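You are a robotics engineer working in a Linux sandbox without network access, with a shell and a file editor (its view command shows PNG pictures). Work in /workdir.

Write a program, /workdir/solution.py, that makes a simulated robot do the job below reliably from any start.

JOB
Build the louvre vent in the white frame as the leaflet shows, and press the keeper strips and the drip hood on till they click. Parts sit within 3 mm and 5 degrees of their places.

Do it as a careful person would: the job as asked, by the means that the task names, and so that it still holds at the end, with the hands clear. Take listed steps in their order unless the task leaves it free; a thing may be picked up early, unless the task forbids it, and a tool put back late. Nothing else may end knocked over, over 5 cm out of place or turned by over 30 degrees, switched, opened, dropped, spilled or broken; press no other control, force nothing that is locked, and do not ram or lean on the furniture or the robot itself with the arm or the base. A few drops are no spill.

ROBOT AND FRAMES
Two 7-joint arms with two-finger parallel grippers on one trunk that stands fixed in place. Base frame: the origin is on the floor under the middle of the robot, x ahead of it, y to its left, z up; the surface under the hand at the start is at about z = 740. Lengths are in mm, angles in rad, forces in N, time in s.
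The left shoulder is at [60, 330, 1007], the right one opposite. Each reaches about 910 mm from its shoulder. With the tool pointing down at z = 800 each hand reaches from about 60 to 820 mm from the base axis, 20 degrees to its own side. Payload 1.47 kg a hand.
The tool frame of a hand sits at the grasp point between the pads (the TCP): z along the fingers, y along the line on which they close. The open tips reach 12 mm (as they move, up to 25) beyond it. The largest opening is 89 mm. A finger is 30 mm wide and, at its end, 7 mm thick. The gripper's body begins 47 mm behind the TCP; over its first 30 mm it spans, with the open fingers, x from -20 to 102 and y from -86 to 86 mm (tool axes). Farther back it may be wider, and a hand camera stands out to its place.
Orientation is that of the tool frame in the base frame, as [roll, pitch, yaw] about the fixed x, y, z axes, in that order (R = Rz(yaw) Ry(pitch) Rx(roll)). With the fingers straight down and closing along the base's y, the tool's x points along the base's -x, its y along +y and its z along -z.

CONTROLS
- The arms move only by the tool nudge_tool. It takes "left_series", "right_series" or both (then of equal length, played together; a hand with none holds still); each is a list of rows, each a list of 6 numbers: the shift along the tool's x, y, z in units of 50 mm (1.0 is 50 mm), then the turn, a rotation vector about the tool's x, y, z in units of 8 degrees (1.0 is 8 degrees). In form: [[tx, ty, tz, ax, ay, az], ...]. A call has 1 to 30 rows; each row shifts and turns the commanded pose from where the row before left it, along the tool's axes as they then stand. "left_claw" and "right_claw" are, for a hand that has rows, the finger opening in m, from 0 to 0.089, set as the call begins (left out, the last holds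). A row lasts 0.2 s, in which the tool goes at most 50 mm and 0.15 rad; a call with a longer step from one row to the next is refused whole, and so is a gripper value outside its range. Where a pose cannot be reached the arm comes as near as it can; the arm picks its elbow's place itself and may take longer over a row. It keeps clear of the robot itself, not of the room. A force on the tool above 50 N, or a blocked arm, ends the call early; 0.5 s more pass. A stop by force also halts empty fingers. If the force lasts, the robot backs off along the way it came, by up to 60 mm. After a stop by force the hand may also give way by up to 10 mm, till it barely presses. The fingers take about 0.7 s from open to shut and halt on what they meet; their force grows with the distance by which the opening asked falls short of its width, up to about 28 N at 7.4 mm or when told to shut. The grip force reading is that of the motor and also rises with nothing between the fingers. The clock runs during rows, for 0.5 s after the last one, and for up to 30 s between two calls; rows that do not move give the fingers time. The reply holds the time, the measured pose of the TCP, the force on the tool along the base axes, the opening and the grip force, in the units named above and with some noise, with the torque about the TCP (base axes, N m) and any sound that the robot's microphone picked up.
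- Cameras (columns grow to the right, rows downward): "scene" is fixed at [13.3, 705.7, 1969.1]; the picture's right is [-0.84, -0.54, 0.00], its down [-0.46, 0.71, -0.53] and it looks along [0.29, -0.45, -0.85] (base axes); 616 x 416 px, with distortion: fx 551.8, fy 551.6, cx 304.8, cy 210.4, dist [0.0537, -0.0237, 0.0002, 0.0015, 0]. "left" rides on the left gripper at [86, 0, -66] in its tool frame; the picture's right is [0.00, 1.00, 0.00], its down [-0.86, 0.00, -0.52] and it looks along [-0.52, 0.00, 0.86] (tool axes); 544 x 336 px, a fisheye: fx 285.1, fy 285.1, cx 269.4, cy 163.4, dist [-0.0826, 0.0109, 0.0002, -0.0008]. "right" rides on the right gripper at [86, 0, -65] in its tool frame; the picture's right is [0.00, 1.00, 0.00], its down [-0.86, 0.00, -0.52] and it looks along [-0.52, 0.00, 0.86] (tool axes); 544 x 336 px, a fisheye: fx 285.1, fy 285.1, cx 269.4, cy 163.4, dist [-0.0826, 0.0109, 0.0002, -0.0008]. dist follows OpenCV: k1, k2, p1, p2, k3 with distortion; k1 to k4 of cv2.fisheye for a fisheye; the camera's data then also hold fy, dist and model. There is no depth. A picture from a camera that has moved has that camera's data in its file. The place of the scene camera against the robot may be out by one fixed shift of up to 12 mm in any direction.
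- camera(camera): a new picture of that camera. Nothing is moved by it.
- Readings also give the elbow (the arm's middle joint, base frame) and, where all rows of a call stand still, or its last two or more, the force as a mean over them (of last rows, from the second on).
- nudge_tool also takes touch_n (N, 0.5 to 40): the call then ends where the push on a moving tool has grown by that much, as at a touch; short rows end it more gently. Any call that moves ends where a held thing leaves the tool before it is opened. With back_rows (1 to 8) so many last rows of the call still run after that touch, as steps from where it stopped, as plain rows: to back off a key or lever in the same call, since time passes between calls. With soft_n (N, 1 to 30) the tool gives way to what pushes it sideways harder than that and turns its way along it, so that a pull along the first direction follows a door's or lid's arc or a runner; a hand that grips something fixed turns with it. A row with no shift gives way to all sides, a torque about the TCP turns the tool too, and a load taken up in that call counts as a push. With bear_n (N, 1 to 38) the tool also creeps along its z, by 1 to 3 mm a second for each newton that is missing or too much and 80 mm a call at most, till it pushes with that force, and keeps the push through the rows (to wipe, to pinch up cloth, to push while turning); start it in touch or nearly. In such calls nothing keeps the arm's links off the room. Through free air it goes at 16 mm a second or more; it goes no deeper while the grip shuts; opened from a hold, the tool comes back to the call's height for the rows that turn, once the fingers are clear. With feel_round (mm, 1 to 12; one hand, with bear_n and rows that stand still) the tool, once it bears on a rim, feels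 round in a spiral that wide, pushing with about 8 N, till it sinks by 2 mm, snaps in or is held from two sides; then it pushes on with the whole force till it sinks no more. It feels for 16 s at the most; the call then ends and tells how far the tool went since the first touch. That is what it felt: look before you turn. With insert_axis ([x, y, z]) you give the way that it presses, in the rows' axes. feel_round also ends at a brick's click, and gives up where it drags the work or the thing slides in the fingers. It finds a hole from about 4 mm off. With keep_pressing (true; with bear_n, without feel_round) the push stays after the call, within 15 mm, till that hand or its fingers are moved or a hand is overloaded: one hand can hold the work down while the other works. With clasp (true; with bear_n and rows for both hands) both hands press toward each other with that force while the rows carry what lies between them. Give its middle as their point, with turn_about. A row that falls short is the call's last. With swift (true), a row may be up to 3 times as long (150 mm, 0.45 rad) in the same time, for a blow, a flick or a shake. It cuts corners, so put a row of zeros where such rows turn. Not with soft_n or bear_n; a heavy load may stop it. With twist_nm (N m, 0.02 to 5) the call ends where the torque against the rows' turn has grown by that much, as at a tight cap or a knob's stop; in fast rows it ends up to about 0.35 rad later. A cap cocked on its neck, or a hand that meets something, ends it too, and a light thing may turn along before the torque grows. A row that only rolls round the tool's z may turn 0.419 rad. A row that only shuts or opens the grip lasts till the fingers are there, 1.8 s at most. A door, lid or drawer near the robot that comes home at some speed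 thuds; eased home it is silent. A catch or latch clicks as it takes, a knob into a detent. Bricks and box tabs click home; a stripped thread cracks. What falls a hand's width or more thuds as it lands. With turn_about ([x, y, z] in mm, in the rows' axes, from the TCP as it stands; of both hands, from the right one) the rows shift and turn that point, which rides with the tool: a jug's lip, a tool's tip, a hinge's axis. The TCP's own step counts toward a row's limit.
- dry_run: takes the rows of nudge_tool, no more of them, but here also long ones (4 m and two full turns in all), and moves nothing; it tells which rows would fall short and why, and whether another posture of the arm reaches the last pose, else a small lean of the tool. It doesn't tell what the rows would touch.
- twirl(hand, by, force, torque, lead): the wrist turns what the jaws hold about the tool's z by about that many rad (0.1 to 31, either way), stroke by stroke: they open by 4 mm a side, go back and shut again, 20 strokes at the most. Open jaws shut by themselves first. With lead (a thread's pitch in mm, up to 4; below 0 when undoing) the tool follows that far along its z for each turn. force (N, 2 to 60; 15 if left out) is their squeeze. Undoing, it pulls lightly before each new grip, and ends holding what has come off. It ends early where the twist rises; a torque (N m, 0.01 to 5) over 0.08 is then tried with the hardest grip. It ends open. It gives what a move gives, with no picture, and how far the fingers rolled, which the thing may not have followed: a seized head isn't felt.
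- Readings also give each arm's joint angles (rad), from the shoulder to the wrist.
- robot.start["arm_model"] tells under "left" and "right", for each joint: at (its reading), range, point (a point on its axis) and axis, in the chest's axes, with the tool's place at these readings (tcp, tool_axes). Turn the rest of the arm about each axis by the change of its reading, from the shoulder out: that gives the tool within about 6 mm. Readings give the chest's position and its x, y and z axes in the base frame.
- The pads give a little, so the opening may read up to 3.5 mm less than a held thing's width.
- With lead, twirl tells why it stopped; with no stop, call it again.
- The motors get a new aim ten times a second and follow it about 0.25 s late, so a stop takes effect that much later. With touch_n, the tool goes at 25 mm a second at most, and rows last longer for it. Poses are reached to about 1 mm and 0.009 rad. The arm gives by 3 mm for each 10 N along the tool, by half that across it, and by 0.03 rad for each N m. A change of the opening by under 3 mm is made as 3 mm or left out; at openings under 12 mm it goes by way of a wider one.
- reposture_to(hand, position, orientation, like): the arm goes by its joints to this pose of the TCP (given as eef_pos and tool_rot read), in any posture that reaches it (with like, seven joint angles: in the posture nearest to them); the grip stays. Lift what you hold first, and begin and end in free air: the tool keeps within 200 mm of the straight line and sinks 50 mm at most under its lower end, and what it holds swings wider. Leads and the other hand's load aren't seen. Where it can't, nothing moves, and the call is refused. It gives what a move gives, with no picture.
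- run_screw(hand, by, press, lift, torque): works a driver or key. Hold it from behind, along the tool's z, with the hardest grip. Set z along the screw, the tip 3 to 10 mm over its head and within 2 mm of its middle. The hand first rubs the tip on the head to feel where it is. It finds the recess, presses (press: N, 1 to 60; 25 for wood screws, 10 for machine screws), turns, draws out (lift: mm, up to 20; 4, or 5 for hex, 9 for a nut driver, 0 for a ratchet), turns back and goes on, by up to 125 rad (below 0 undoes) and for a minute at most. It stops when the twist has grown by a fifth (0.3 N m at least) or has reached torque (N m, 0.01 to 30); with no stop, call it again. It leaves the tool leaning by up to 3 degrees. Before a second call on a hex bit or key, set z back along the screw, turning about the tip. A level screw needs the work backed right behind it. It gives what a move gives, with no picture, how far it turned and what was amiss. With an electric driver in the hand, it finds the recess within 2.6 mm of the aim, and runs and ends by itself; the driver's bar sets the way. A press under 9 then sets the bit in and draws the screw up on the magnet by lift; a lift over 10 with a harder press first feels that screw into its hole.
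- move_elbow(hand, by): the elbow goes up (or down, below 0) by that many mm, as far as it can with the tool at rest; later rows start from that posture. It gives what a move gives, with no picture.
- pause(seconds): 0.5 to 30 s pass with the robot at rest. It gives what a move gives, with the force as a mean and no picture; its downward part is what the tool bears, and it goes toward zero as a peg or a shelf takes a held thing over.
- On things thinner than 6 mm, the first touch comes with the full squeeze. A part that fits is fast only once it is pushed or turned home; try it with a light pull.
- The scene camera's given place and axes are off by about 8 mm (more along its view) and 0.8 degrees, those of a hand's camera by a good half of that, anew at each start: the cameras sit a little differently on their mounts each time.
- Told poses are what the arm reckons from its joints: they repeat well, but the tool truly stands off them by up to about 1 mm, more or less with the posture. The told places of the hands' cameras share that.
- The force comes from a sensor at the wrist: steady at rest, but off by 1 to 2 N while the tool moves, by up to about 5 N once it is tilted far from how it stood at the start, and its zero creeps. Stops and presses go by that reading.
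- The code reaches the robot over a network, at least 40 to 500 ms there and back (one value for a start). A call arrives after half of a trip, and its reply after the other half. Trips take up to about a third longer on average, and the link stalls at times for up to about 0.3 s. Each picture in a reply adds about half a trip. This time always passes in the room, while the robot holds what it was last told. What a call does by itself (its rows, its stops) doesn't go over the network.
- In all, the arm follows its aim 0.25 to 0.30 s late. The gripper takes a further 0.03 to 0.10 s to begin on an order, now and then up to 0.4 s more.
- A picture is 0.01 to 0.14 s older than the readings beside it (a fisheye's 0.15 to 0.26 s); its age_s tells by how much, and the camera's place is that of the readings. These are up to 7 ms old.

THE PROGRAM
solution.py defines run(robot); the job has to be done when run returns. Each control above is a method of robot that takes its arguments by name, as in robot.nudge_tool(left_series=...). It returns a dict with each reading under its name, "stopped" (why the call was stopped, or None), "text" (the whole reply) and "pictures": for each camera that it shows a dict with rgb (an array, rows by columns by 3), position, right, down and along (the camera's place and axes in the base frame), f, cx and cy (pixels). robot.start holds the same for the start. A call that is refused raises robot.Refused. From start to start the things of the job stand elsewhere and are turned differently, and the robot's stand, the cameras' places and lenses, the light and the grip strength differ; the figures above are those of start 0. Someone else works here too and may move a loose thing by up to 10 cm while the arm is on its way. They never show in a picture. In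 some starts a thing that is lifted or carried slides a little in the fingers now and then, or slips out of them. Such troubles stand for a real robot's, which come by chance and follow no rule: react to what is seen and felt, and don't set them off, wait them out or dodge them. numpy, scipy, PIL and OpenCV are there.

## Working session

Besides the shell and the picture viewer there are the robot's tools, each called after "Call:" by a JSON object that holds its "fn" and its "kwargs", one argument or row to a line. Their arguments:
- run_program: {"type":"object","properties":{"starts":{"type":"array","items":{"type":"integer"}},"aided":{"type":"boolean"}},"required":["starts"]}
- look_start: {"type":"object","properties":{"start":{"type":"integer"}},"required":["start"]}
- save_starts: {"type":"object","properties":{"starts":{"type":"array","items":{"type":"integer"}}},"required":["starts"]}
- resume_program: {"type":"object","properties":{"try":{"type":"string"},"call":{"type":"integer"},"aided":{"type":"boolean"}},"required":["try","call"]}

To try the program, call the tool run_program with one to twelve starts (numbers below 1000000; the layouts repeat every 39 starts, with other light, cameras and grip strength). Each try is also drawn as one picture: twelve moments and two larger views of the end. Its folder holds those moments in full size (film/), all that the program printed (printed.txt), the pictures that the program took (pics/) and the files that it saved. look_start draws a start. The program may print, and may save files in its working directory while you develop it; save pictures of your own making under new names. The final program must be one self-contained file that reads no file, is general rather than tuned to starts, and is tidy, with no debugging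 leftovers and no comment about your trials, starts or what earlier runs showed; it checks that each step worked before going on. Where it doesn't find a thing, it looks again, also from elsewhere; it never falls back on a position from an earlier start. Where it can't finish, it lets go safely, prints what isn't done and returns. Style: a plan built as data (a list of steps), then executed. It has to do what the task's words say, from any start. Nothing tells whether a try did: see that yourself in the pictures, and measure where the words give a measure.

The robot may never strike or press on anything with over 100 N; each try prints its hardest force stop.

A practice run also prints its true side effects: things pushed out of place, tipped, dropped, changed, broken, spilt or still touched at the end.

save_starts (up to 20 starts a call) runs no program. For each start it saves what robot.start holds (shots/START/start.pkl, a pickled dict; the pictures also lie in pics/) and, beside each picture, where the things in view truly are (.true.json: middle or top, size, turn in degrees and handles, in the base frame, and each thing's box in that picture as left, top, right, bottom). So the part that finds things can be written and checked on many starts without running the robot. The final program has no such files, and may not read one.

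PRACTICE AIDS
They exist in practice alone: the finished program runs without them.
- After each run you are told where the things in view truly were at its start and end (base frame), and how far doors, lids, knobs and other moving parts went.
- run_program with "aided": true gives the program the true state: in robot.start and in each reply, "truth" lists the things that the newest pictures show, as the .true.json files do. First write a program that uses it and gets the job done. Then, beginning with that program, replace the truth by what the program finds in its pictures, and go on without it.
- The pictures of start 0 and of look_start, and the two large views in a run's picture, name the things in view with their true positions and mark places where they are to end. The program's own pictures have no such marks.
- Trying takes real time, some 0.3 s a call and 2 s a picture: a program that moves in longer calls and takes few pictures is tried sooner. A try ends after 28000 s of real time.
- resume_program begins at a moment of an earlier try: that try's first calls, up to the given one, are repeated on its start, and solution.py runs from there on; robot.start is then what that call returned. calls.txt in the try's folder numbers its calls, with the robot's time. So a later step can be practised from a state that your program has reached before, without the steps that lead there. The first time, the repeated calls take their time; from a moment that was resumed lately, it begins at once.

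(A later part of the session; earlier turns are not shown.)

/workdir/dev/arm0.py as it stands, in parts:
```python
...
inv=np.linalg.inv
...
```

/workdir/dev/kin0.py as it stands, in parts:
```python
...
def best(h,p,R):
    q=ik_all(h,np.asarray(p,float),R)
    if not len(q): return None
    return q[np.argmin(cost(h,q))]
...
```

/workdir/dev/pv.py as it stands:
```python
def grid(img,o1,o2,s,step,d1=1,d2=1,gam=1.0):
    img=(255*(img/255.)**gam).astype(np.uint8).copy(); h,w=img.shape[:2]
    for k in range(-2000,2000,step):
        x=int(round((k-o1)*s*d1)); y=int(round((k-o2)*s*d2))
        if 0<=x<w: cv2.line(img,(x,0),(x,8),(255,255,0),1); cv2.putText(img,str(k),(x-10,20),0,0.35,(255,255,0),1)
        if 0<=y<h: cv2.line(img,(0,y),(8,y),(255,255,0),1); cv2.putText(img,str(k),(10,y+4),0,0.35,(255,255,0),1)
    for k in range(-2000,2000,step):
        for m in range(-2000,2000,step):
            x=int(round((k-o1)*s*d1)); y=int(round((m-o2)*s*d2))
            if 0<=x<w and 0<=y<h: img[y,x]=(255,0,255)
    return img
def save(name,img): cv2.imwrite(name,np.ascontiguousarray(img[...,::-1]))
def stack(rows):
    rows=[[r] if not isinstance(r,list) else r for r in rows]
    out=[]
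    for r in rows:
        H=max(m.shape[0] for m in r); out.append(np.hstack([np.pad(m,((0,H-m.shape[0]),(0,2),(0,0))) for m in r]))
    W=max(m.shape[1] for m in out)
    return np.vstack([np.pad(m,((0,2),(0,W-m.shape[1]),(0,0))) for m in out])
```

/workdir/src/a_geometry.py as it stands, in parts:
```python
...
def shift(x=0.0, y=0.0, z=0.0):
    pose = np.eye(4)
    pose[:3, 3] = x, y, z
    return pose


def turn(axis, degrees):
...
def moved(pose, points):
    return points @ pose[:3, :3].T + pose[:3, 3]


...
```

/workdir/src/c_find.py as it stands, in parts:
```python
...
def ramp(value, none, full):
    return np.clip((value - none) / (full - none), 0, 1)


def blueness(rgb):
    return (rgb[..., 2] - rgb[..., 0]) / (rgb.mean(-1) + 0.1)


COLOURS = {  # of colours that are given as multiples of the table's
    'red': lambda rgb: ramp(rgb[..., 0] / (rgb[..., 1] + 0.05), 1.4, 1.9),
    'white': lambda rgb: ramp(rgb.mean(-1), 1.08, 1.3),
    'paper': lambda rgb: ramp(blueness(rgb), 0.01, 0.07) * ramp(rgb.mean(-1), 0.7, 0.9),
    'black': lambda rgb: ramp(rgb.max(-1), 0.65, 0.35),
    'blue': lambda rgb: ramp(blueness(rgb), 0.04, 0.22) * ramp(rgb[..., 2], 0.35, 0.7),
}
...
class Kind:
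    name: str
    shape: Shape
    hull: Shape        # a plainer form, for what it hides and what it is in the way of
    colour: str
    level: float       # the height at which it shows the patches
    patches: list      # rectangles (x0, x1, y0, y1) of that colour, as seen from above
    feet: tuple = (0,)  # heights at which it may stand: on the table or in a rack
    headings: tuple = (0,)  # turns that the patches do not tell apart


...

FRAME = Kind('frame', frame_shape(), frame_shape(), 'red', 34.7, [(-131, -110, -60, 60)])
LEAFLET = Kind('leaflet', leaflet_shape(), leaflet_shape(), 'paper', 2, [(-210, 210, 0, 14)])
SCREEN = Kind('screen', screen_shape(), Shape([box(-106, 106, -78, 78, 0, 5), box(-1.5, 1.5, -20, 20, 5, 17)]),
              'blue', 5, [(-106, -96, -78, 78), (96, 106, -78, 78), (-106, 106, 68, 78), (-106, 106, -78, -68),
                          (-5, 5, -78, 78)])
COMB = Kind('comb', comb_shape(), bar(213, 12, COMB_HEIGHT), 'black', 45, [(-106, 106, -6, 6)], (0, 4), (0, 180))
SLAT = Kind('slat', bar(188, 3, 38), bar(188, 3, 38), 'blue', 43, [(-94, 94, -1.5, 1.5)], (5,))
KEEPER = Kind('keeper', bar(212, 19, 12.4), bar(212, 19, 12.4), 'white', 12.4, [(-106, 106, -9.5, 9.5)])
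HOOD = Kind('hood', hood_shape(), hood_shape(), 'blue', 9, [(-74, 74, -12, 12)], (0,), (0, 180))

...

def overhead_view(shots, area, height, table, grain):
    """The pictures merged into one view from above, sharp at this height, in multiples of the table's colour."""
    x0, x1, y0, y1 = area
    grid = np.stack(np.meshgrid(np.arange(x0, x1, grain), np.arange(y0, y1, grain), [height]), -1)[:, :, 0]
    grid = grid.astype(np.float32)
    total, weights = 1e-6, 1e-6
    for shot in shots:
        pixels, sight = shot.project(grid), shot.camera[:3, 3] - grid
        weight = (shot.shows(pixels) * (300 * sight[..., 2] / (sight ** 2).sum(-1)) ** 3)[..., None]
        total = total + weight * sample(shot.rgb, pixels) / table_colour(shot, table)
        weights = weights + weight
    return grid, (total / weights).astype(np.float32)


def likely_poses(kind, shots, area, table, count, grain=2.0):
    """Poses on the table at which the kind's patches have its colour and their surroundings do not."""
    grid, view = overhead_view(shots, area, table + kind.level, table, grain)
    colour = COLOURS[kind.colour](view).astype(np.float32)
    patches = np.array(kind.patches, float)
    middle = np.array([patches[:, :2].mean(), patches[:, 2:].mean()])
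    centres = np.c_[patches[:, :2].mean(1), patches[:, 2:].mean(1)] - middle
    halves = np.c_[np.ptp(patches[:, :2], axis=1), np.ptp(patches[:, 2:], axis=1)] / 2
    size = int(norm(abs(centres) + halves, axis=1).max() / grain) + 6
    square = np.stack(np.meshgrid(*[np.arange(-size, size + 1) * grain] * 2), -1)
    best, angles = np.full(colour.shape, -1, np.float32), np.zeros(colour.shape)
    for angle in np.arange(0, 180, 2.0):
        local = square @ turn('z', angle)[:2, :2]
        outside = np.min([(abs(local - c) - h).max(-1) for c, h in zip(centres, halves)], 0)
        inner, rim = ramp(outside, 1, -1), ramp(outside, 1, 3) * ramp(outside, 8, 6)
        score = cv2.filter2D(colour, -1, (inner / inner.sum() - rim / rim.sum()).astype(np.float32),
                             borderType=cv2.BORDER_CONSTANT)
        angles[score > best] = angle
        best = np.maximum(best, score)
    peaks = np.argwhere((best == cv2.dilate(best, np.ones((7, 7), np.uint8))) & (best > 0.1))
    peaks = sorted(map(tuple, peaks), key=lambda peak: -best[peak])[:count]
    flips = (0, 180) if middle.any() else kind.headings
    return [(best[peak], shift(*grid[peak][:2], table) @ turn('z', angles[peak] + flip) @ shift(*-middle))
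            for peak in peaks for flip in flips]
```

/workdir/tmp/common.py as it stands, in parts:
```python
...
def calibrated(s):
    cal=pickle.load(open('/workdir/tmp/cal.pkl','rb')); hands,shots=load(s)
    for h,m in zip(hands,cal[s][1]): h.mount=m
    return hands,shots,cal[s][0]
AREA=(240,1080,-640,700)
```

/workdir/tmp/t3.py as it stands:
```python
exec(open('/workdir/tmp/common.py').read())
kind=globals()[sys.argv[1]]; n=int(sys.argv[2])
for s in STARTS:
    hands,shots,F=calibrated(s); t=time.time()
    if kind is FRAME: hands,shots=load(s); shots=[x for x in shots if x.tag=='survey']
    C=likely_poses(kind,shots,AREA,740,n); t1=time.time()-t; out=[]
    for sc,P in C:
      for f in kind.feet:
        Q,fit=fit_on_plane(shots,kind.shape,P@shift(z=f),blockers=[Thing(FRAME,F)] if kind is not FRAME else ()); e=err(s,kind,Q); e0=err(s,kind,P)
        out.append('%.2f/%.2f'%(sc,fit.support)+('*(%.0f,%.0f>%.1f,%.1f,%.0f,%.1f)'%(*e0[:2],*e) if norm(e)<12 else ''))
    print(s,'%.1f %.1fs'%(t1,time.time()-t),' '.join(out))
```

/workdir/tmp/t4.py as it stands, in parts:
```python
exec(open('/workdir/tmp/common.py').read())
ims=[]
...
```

View /workdir/tmp/a.png

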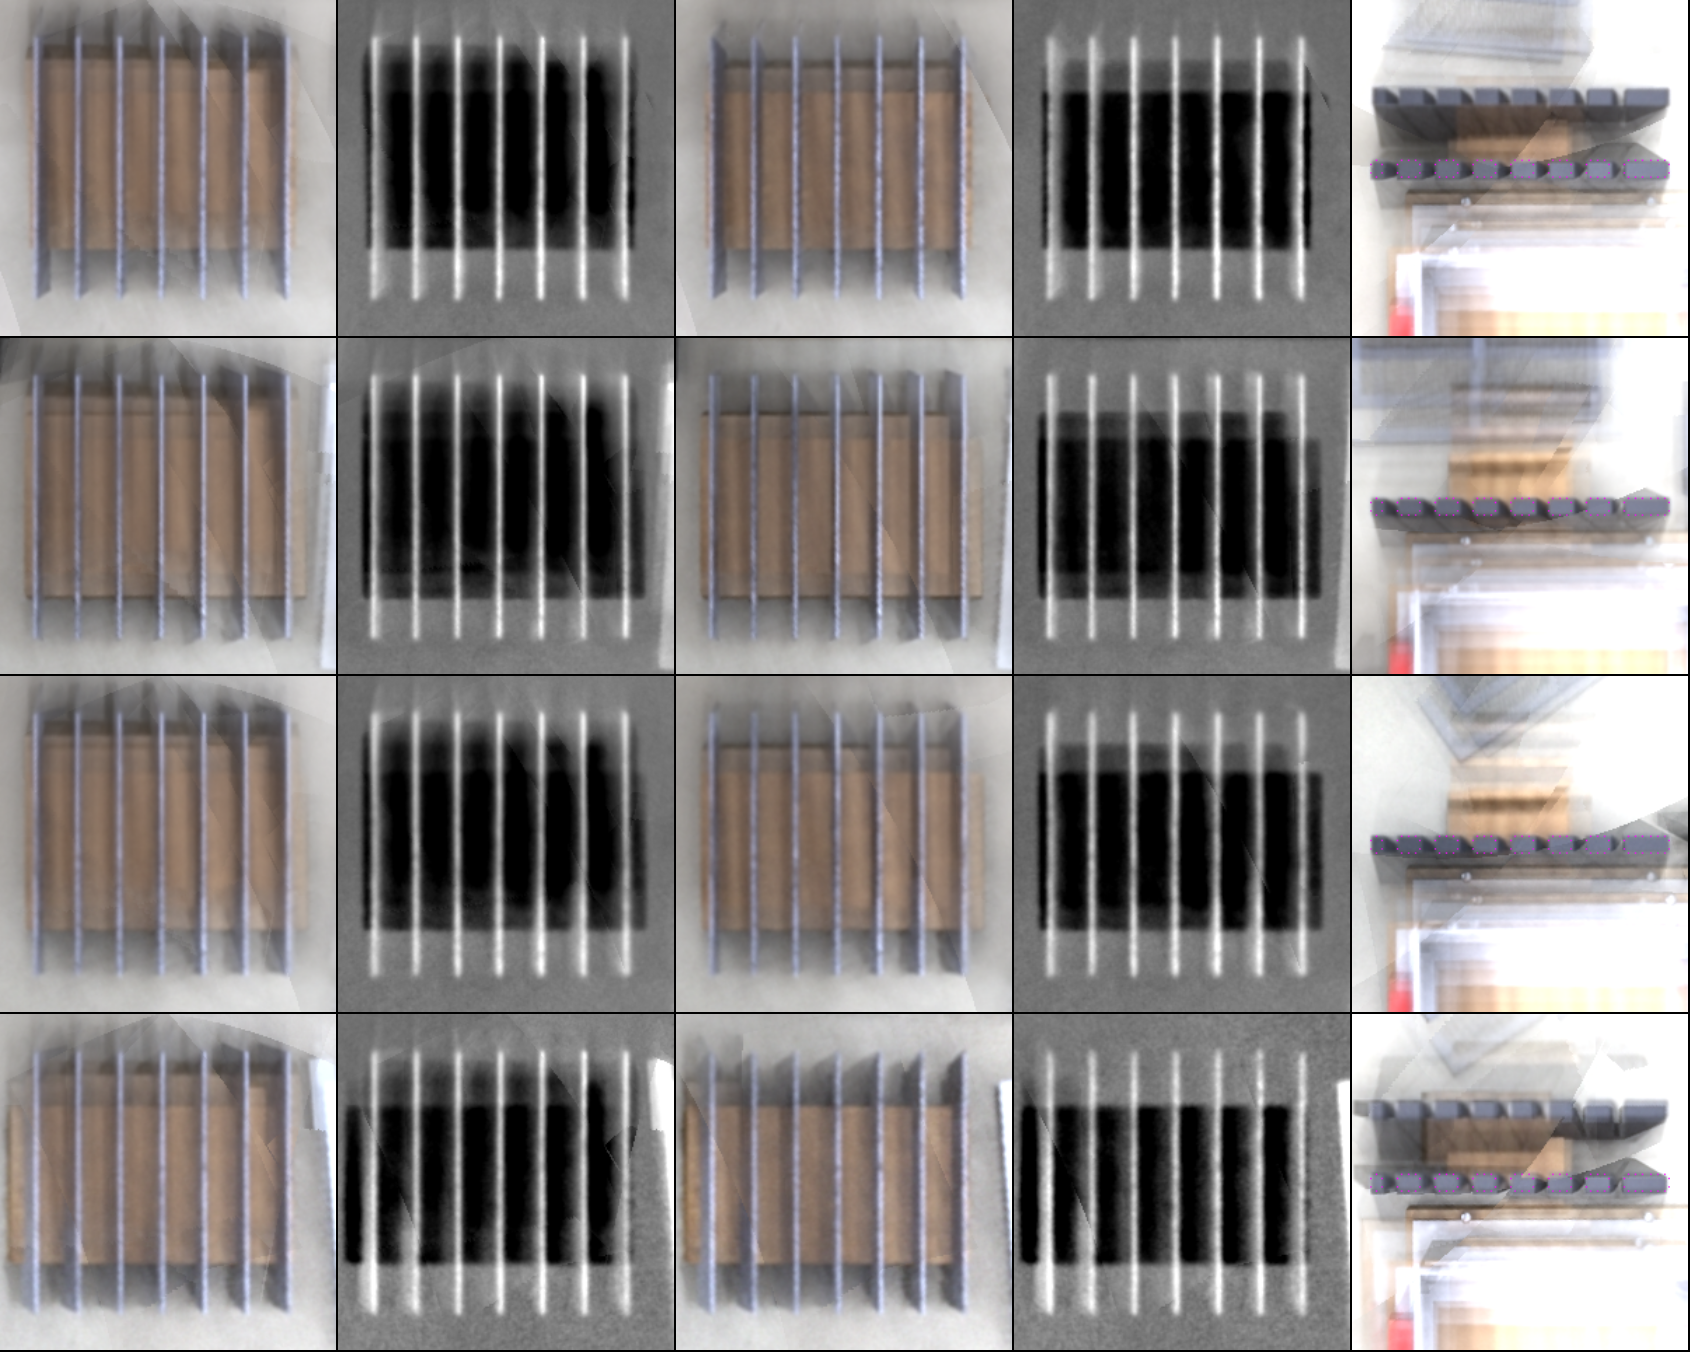

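```bash
cd /workdir; python3 - <<'E'
s=open('src/c_find.py').read()
s=s.replace("""    'black': lambda rgb: ramp(rgb.max(-1), 0.65, 0.35),
""","""    'black': lambda rgb: ramp(rgb[..., 0], 0.8, 0.5) * ramp(blueness(rgb), -0.2, 0),
    'bluish': lambda rgb: ramp(rgb[..., 2] - rgb[..., 0], -0.15, 0.12) * ramp(rgb[..., 0], 1.1, 0.9),
""")
s=s.replace("'black', 45,","'black', 49,").replace("'blue', 43,","'bluish', 43,")
a=s.index("    peaks = np.argwhere")
s=s[:a]+'''    found = []
    for _ in range(count):
        peak = np.unravel_index(best.argmax(), best.shape)
        pose = shift(*grid[peak][:2], table) @ turn('z', angles[peak])
        found += [(best[peak], pose @ turn('z', flip) @ shift(*-middle)) for flip in kind.headings]
        best[(abs(moved(inv(pose), grid)[..., :2]) < (abs(centres) + halves).max(0) + 8).all(-1)] = -1
    return found
'''
s=s.replace("[(-131, -110, -60, 60)])","[(-131, -110, -60, 60)], (0,), (0, 180))").replace("[(-210, 210, 0, 14)])","[(-210, 210, 0, 14)], (0,), (0, 180))")
open('src/c_find.py','w').write(s)
E
(echo COMB; python3 tmp/t3.py COMB 3) > tmp/o1.txt 2>&1 & (echo SLAT; python3 tmp/t3.py SLAT 10 | sed 's/([^>]*>/(/g;s/,[^)]*)/)/g') > tmp/o2.txt 2>&1; wait; cat tmp/o1.txt tmp/o2.txt
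```

```text
COMB
0 2.0 3.9s 0.59/0.54*(1,0>1.0,-3.0,-4,0.2) 0.59/0.70*(1,0>0.2,0.2,0,0.0) 0.59/0.36 0.59/0.44 0.52/0.22 0.52/0.19 0.52/0.21 0.52/0.22 0.51/0.20 0.51/0.18 0.51/0.20 0.51/0.19
4 1.7 2.8s 0.62/0.44 0.62/0.41 0.62/0.33 0.62/0.31 0.61/0.38 0.61/0.36 0.61/0.31 0.61/0.30 0.57/0.44 0.57/0.42 0.57/0.40 0.57/0.31
7 1.8 2.7s 0.51/0.26 0.51/0.28 0.51/0.27 0.51/0.27 0.50/0.28 0.50/0.28 0.50/0.27 0.50/0.27 0.50/0.25 0.50/0.27 0.50/0.26 0.50/0.27
9 1.9 3.3s 0.49/0.18 0.49/0.19 0.49/0.15 0.49/0.19 0.49/0.16 0.49/0.14 0.49/0.15 0.49/0.15 0.47/0.15 0.47/0.17 0.47/0.15 0.47/0.16
15 1.9 2.7s 0.73/0.72 0.73/0.63 0.73/0.84 0.73/0.81 0.65/0.56 0.65/0.47 0.65/0.65 0.65/0.51 0.51/0.55 0.51/0.46 0.51/0.59 0.51/0.41
18 2.0 3.0s 0.53/0.50 0.53/0.49 0.53/0.47 0.53/0.39 0.51/0.25 0.51/0.25 0.51/0.24 0.51/0.24 0.50/0.22 0.50/0.22 0.50/0.22 0.50/0.20
22 2.0 3.8s 0.58/0.57*(1,0>0.8,-3.6,-4,-0.1) 0.58/0.71*(1,0>0.2,-0.1,0,-0.0) 0.58/0.36 0.58/0.44 0.51/0.23 0.51/0.22 0.51/0.20 0.51/0.23 0.51/0.49 0.51/0.50 0.51/0.39 0.51/0.41
26 1.9 3.5s 0.50/0.16 0.50/0.12 0.50/0.14 0.50/0.16 0.49/0.15 0.49/0.18 0.49/0.14 0.49/0.17 0.48/0.14 0.48/0.14 0.48/0.13 0.48/0.14
29 1.9 2.9s 0.50/0.32 0.50/0.32 0.50/0.30 0.50/0.33 0.49/0.31 0.49/0.32 0.49/0.30 0.49/0.30 0.49/0.30 0.49/0.31 0.49/0.29 0.49/0.31
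30 1.7 2.5s 0.52/0.28 0.52/0.32 0.52/0.29 0.52/0.30 0.51/0.28 0.51/0.31 0.51/0.28 0.51/0.31 0.50/0.30 0.50/0.28 0.50/0.29 0.50/0.29
32 1.5 2.1s 0.52/0.27 0.52/0.23 0.52/0.24 0.52/0.25 0.52/0.27 0.52/0.27 0.52/0.26 0.52/0.28 0.49/0.22 0.49/0.23 0.49/0.23 0.49/0.21
38 1.4 2.2s 0.61/0.54 0.61/0.48 0.61/0.40 0.61/0.33 0.56/0.23 0.56/0.22 0.56/0.25 0.56/0.21 0.52/0.42 0.52/0.41 0.52/0.40 0.52/0.32
SLAT
0 2.0 2.7s 0.58/0.74*(-0.7) 0.54/0.73*(-0.2) 0.54/0.76*(0.1) 0.53/0.78*(-0.0) 0.50/0.76*(0.1) 0.48/0.26 0.47/0.67*(0.3) 0.41/0.35 0.40/0.36 0.40/0.20
4 1.9 2.7s 0.52/0.34 0.52/0.75*(0.5) 0.50/0.30 0.49/0.80*(0.8) 0.48/0.77*(0.3) 0.47/0.75*(0.6) 0.47/0.76*(0.4) 0.47/0.72*(0.9) 0.41/0.35 0.41/0.48*(-3.1)
7 1.9 2.8s 0.54/0.82*(0.8) 0.50/0.81*(0.1) 0.48/0.83*(0.4) 0.47/0.79*(0.5) 0.47/0.82*(0.1) 0.47/0.81*(0.3) 0.43/0.39 0.41/0.69 0.41/0.34 0.40/0.53*(-2.7)
9 1.9 2.7s 0.55/0.75*(-0.1) 0.55/0.82*(0.9) 0.52/0.79*(0.9) 0.48/0.51*(-0.3) 0.47/0.73*(0.1) 0.47/0.76*(0.3) 0.41/0.63*(0.2) 0.39/0.56 0.39/0.28 0.39/0.25
15 1.8 2.5s 0.49/0.75*(0.0) 0.49/0.81*(0.1) 0.47/0.78*(-0.2) 0.47/0.84*(0.1) 0.47/0.39 0.46/0.80*(0.1) 0.45/0.46 0.44/0.73*(-0.0) 0.41/0.45 0.41/0.44
18 1.8 2.7s 0.50/0.76*(0.8) 0.50/0.77*(0.8) 0.47/0.71*(1.7) 0.45/0.64*(1.1) 0.45/0.71*(0.9) 0.45/0.75*(1.5) 0.45/0.41 0.44/0.40 0.41/0.77*(1.6) 0.38/0.56
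22 1.8 2.6s 0.56/0.79*(-0.0) 0.56/0.80*(0.7) 0.55/0.47 0.55/0.78*(0.6) 0.51/0.81*(0.4) 0.49/0.78*(0.6) 0.47/0.39 0.46/0.50*(-3.9) 0.46/0.49 0.45/0.79*(0.5)
26 1.9 2.5s 0.55/0.81*(-0.4) 0.53/0.72*(-0.2) 0.53/0.73*(-0.5) 0.49/0.76*(-0.4) 0.47/0.13 0.46/0.38 0.45/0.71*(-0.5) 0.45/0.30 0.41/0.15 0.38/0.43
29 1.8 2.8s 0.55/0.79*(0.7) 0.50/0.77*(1.0) 0.50/0.75*(0.8) 0.48/0.81*(1.4) 0.48/0.78*(1.0) 0.47/0.78*(1.2) 0.46/0.68*(1.3) 0.43/0.43 0.37/0.56 0.36/0.46
30 1.8 2.7s 0.59/0.74*(-0.8) 0.57/0.78*(-0.7) 0.56/0.75*(-0.5) 0.56/0.78*(-0.5) 0.54/0.81*(-0.3) 0.49/0.76*(-0.3) 0.43/0.29 0.41/0.70*(-0.2) 0.41/0.38 0.37/0.34
32 1.6 2.1s 0.51/0.78*(-1.1) 0.50/0.71*(-0.8) 0.50/0.78*(-0.8) 0.48/0.77*(-0.6) 0.48/0.47 0.46/0.78*(-1.1) 0.45/0.78*(-0.3) 0.41/0.29 0.41/0.21 0.40/0.63*(-1.1)
38 1.5 2.1s 0.50/0.73*(-0.4) 0.49/0.48 0.48/0.69*(-0.5) 0.47/0.73*(-0.4) 0.46/0.73*(-0.5) 0.46/0.51 0.45/0.71*(-0.6) 0.44/0.35 0.43/0.21 0.43/0.29
```

```bash
cd /workdir; python3 - <<'E'
s=open('src/c_find.py').read()
s=s.replace("""    grid, view = overhead_view(shots, area, table + kind.level, table, grain)
    colour = COLOURS[kind.colour](view).astype(np.float32)
""","""    x0, x1, y0, y1 = area
    grid = np.stack(np.meshgrid(np.arange(x0, x1, grain), np.arange(y0, y1, grain), [table]), -1)[:, :, 0]
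    views = [overhead_view(shots, (grid + [0, 0, level]).astype(np.float32), table) for level in kind.levels]
    colour = np.min([COLOURS[kind.colour](view) for view in views], 0).astype(np.float32)
""")
s=s.replace("""def overhead_view(shots, area, height, table, grain):
    \"\"\"The pictures merged into one view from above, sharp at this height, in multiples of the table's colour.\"\"\"
    x0, x1, y0, y1 = area
    grid = np.stack(np.meshgrid(np.arange(x0, x1, grain), np.arange(y0, y1, grain), [height]), -1)[:, :, 0]
    grid = grid.astype(np.float32)
""","""def overhead_view(shots, grid, table):
    \"\"\"The pictures' mean colour at each point of a level grid, in multiples of the table's colour.\"\"\"
""").replace("return grid, (total / weights).astype(np.float32)","return total / weights")
s=s.replace("""        score = cv2.filter2D(colour, -1, (inner / inner.sum() - rim / rim.sum()).astype(np.float32),
                             borderType=cv2.BORDER_CONSTANT)
""","""        sides = rim * (local[..., 1] > 0), rim * (local[..., 1] < 0)
        score = np.minimum(*[cv2.filter2D(colour, -1, (inner / inner.sum() - side / side.sum()).astype(np.float32))
                             for side in sides])
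""")
s=s.replace("level: float       # the height at which","levels: tuple      # heights at which")
for a,b in (("'red', 34.7","'red', (34.7,)"),("'paper', 2","'paper', (2,)"),("'blue', 5","'blue', (5,)"),("'black', 49","'black', (14, 47)"),("'bluish', 43","'bluish', (43,)"),("'white', 12.4","'white', (12.4,)"),("'blue', 9","'blue', (9,)")): s=s.replace(a,b)
open('src/c_find.py','w').write(s)
E
(echo COMB; python3 tmp/t3.py COMB 3; python3 tmp/t3.py LEAFLET 2) > tmp/o1.txt 2>&1 & (echo SLAT; python3 tmp/t3.py SLAT 10 | sed 's/([^>]*>/(/g;s/,[^)]*)/)/g') > tmp/o2.txt 2>&1; wait; cat tmp/o1.txt tmp/o2.txt
```

```text
COMB
0 3.3 5.4s 0.43/0.58*(-1,-2>1.0,-2.1,-4,0.1) 0.43/0.76*(-1,-2>0.2,0.2,0,0.1) 0.43/0.36 0.43/0.45 0.43/0.54*(1,0>1.0,-3.0,-4,0.2) 0.43/0.70*(1,0>0.2,0.2,0,0.0) 0.43/0.36 0.43/0.44 0.36/0.34 0.36/0.33 0.36/0.37 0.36/0.35
4 3.2 4.7s 0.42/0.38 0.42/0.38 0.42/0.30 0.42/0.30 0.40/0.44 0.40/0.42 0.40/0.32 0.40/0.31 0.40/0.56*(1,-2>0.9,-2.8,-4,0.0) 0.40/0.75*(1,-2>0.2,-0.5,0,-0.1) 0.40/0.35 0.40/0.45
7 3.3 5.9s 0.45/0.63*(1,-2>1.0,-2.7,-4,0.3) 0.45/0.82*(1,-2>0.2,-0.5,0,-0.0) 0.45/0.40 0.45/0.50 0.35/0.57*(-1,-2>0.6,-4.2,-4,0.0) 0.35/0.77*(-1,-2>0.3,-0.7,0,-0.0) 0.35/0.40 0.35/0.47 0.32/0.37 0.32/0.37 0.32/0.35 0.32/0.36
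9 3.2 4.9s 0.42/0.36 0.42/0.42 0.42/0.73*(4,-6>0.6,0.6,0,-0.1) 0.42/0.71*(4,-6>-0.0,-1.6,4,-0.5) 0.28/0.57*(-1,-4>-0.2,-4.3,-4,0.5) 0.28/0.74*(-1,-4>-0.6,-1.1,0,-0.1) 0.28/0.35 0.28/0.40 0.26/0.48 0.26/0.41 0.26/0.48 0.26/0.47
15 3.3 3.9s 0.69/0.72 0.69/0.56 0.69/0.80 0.69/0.69 0.62/0.66 0.62/0.57 0.62/0.83 0.62/0.76 0.51/0.54 0.51/0.46 0.51/0.64 0.51/0.44
18 3.6 5.4s 0.47/0.36 0.47/0.44 0.47/0.79*(3,-5>0.7,0.3,0,0.1) 0.47/0.56*(3,-5>0.5,-1.9,4,0.5) 0.38/0.36*(-5,7>-3.4,3.8,0,4.9) 0.38/0.36*(-5,7>-4.4,6.0,4,4.8) 0.38/0.27 0.38/0.27 0.37/0.27 0.37/0.33 0.37/0.32 0.37/0.33
22 3.7 5.9s 0.43/0.63*(1,-2>0.8,-2.5,-4,0.0) 0.43/0.77*(1,-2>0.1,-0.0,0,-0.1) 0.43/0.39 0.43/0.45 0.41/0.57*(1,0>0.8,-3.6,-4,-0.1) 0.41/0.71*(1,0>0.2,-0.1,0,-0.0) 0.41/0.36 0.41/0.44 0.29/0.23 0.29/0.22 0.29/0.23 0.29/0.25
26 3.5 5.6s 0.40/0.76*(0,5>-0.9,-1.1,0,0.2) 0.40/0.61*(0,5>-1.0,1.6,4,0.3) 0.40/0.45 0.40/0.39 0.31/0.27 0.31/0.36 0.31/0.33 0.31/0.38 0.30/0.31 0.30/0.33 0.30/0.35 0.30/0.36
29 3.6 5.2s 0.30/0.68*(4,-2>-0.1,-0.5,0,0.1) 0.30/0.64*(4,-2>2.2,-2.2,4,-0.2) 0.30/0.50 0.30/0.48 0.28/0.29 0.28/0.29 0.28/0.30 0.28/0.30 0.25/0.36 0.25/0.39 0.25/0.39 0.25/0.39
30 2.9 5.1s 0.51/0.77*(1,5>-0.1,-0.0,0,-0.4) 0.51/0.65*(1,5>-0.5,2.4,4,-0.2) 0.51/0.47 0.51/0.42 0.32/0.63*(-1,0>0.2,-4.4,-4,-0.0) 0.32/0.78*(-1,0>-0.3,-1.1,0,0.0) 0.32/0.40 0.32/0.49 0.26/0.39 0.26/0.34 0.26/0.38 0.26/0.36
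32 2.7 4.2s 0.45/0.53*(-1,0>0.3,-4.9,-4,-0.2) 0.45/0.67*(-1,0>-0.1,-0.8,0,-0.6) 0.45/0.39 0.45/0.46 0.41/0.38 0.41/0.36 0.41/0.38 0.41/0.35 0.36/0.48*(-1,-2>0.9,-0.8,-4,2.7) 0.36/0.71*(-1,-2>-0.1,-1.1,0,-0.3) 0.36/0.37 0.36/0.44
38 2.8 4.4s 0.47/0.55*(-1,-2>1.6,-2.6,-4,0.6) 0.47/0.74*(-1,-2>0.4,-1.2,0,0.0) 0.47/0.36 0.47/0.47 0.38/0.55 0.38/0.50 0.38/0.38 0.38/0.34 0.35/0.55*(-1,-2>1.9,-2.9,-4,0.4) 0.35/0.67*(-1,-2>0.5,-1.7,0,-0.0) 0.35/0.36 0.35/0.42
0 2.9 3.2s 0.31/0.30 0.31/0.36 0.27/0.32 0.27/0.33
4 3.0 3.2s 0.57/0.59 0.57/0.26 0.39/0.32 0.39/0.23
7 3.0 3.2s 0.46/0.47 0.46/0.22 0.38/0.39 0.38/0.39
9 3.0 3.3s 0.30/0.33 0.30/0.33 0.29/0.32 0.29/0.25
15 3.1 3.4s 0.25/0.29 0.25/0.37 0.22/0.36 0.22/0.37
18 2.6 2.7s 0.71/0.55 0.71/0.29 0.36/0.34 0.36/0.22
22 2.5 2.7s 0.37/0.47 0.37/0.36 0.27/0.30 0.27/0.36
26 2.8 3.0s 0.31/0.28 0.31/0.27 0.28/0.31 0.28/0.31
29 3.0 3.2s 0.30/0.43 0.30/0.35 0.29/0.40 0.29/0.31
30 3.1 3.4s 0.35/0.42 0.35/0.37 0.31/0.37 0.31/0.35
32 3.0 3.2s 0.34/0.39 0.34/0.35 0.28/0.33 0.28/0.31
38 2.9 3.0s 0.42/0.31 0.42/0.26 0.30/0.36 0.30/0.39
SLAT
0 2.5 3.1s 0.56/0.74*(-0.7) 0.52/0.78*(-0.0) 0.51/0.76*(0.1) 0.48/0.76*(0.1) 0.46/0.73*(-0.0) 0.40/0.67*(0.3) 0.36/0.48 0.33/0.38 0.32/0.61*(0.4) 0.32/0.29
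4 2.4 3.1s 0.51/0.75*(0.5) 0.46/0.77*(0.3) 0.46/0.80*(0.8) 0.45/0.76*(0.4) 0.42/0.72*(0.9) 0.42/0.75*(0.6) 0.39/0.48*(-3.1) 0.34/0.30 0.31/0.34 0.27/0.44
7 2.4 3.2s 0.50/0.82*(0.8) 0.47/0.81*(0.1) 0.47/0.82*(0.1) 0.40/0.81*(0.3) 0.40/0.83*(0.4) 0.35/0.53*(-2.7) 0.35/0.79*(0.5) 0.34/0.44 0.27/0.49 0.27/0.60
9 2.4 3.3s 0.54/0.82*(0.9) 0.53/0.75*(-0.1) 0.48/0.79*(0.9) 0.46/0.51*(-0.8) 0.43/0.76*(0.3) 0.39/0.73*(0.1) 0.38/0.63*(0.2) 0.33/0.27 0.30/0.48 0.27/0.46
15 2.8 3.5s 0.49/0.75*(0.0) 0.46/0.81*(0.1) 0.44/0.84*(0.1) 0.42/0.80*(0.1) 0.41/0.78*(-0.2) 0.40/0.73*(-0.0) 0.38/0.35 0.37/0.57*(-1.5) 0.28/0.43 0.28/0.39
18 2.6 3.4s 0.48/0.77*(0.8) 0.47/0.76*(0.8) 0.45/0.75*(1.5) 0.44/0.64*(1.1) 0.43/0.71*(0.9) 0.41/0.71*(1.8) 0.39/0.77*(1.6) 0.33/0.38 0.31/0.40 0.31/0.40
22 2.5 3.2s 0.55/0.79*(-0.0) 0.53/0.80*(0.7) 0.53/0.78*(0.6) 0.45/0.81*(0.4) 0.44/0.50*(-3.9) 0.43/0.47 0.43/0.78*(0.6) 0.38/0.79*(0.5) 0.37/0.39 0.35/0.49
26 2.9 3.8s 0.52/0.81*(-0.4) 0.51/0.72*(-0.2) 0.47/0.73*(-0.5) 0.42/0.70*(-0.5) 0.41/0.76*(-0.4) 0.35/0.41*(-3.1) 0.34/0.35 0.34/0.32 0.32/0.46*(0.9) 0.28/0.42
29 2.9 3.9s 0.52/0.79*(0.7) 0.49/0.75*(0.8) 0.45/0.81*(1.4) 0.43/0.78*(1.2) 0.41/0.77*(1.0) 0.40/0.68*(1.3) 0.34/0.78*(1.0) 0.31/0.61 0.29/0.49 0.28/0.49
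30 3.0 4.1s 0.56/0.78*(-0.7) 0.54/0.74*(-0.8) 0.52/0.75*(-0.5) 0.49/0.78*(-0.5) 0.44/0.81*(-0.3) 0.35/0.70*(-0.2) 0.35/0.76*(-0.3) 0.30/0.56 0.29/0.52 0.29/0.51
32 2.7 3.4s 0.47/0.77*(-0.6) 0.44/0.78*(-1.0) 0.43/0.71*(-0.8) 0.42/0.78*(-0.8) 0.42/0.78*(-0.3) 0.40/0.63*(-1.1) 0.38/0.78*(-1.1) 0.29/0.42 0.28/0.43 0.27/0.48
38 2.8 3.6s 0.43/0.73*(-0.4) 0.41/0.66*(-0.4) 0.40/0.73*(-0.5) 0.39/0.69*(-0.5) 0.39/0.65*(-0.5) 0.35/0.60*(-0.5) 0.34/0.71*(-0.3) 0.32/0.33 0.32/0.40 0.30/0.41
```

```bash
cd /workdir; cat > tmp/t5.py <<'E'
exec(open('/workdir/tmp/common.py').read())
kind=globals()[sys.argv[1]]; ims=[]
for s in map(int,sys.argv[2:]):
    hands,shots,F=calibrated(s)
    grid=np.stack(np.meshgrid(np.arange(240,1080,2.),np.arange(-640,700,2.),[740]),-1)[:,:,0]
    views=[overhead_view(shots,(grid+[0,0,l]).astype(np.float32),740) for l in kind.levels]
    c=np.min([COLOURS[kind.colour](v) for v in views],0)
    im=np.repeat((c*255).astype(np.uint8)[...,None],3,2)
    for i,(sc,P) in enumerate(likely_poses(kind,shots,AREA,740,6)[::len(kind.headings)]):
        p=moved(P,np.array([[-100,0,0],[100,0,0.]])); q=((p[:,:2]-[240,-640])/2).astype(int); cv2.line(im,tuple(q[0]),tuple(q[1]),(255,0,0) if i<2 else (0,200,0),1)
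    ims.append(np.ascontiguousarray(im.transpose(1,0,2)[::-1,::-1]))
save('tmp/a.png',stack([ims[i:i+2] for i in range(0,len(ims),2)]))
E
python3 tmp/t5.py COMB 4 15 29 26
```

```text
(no output)
```

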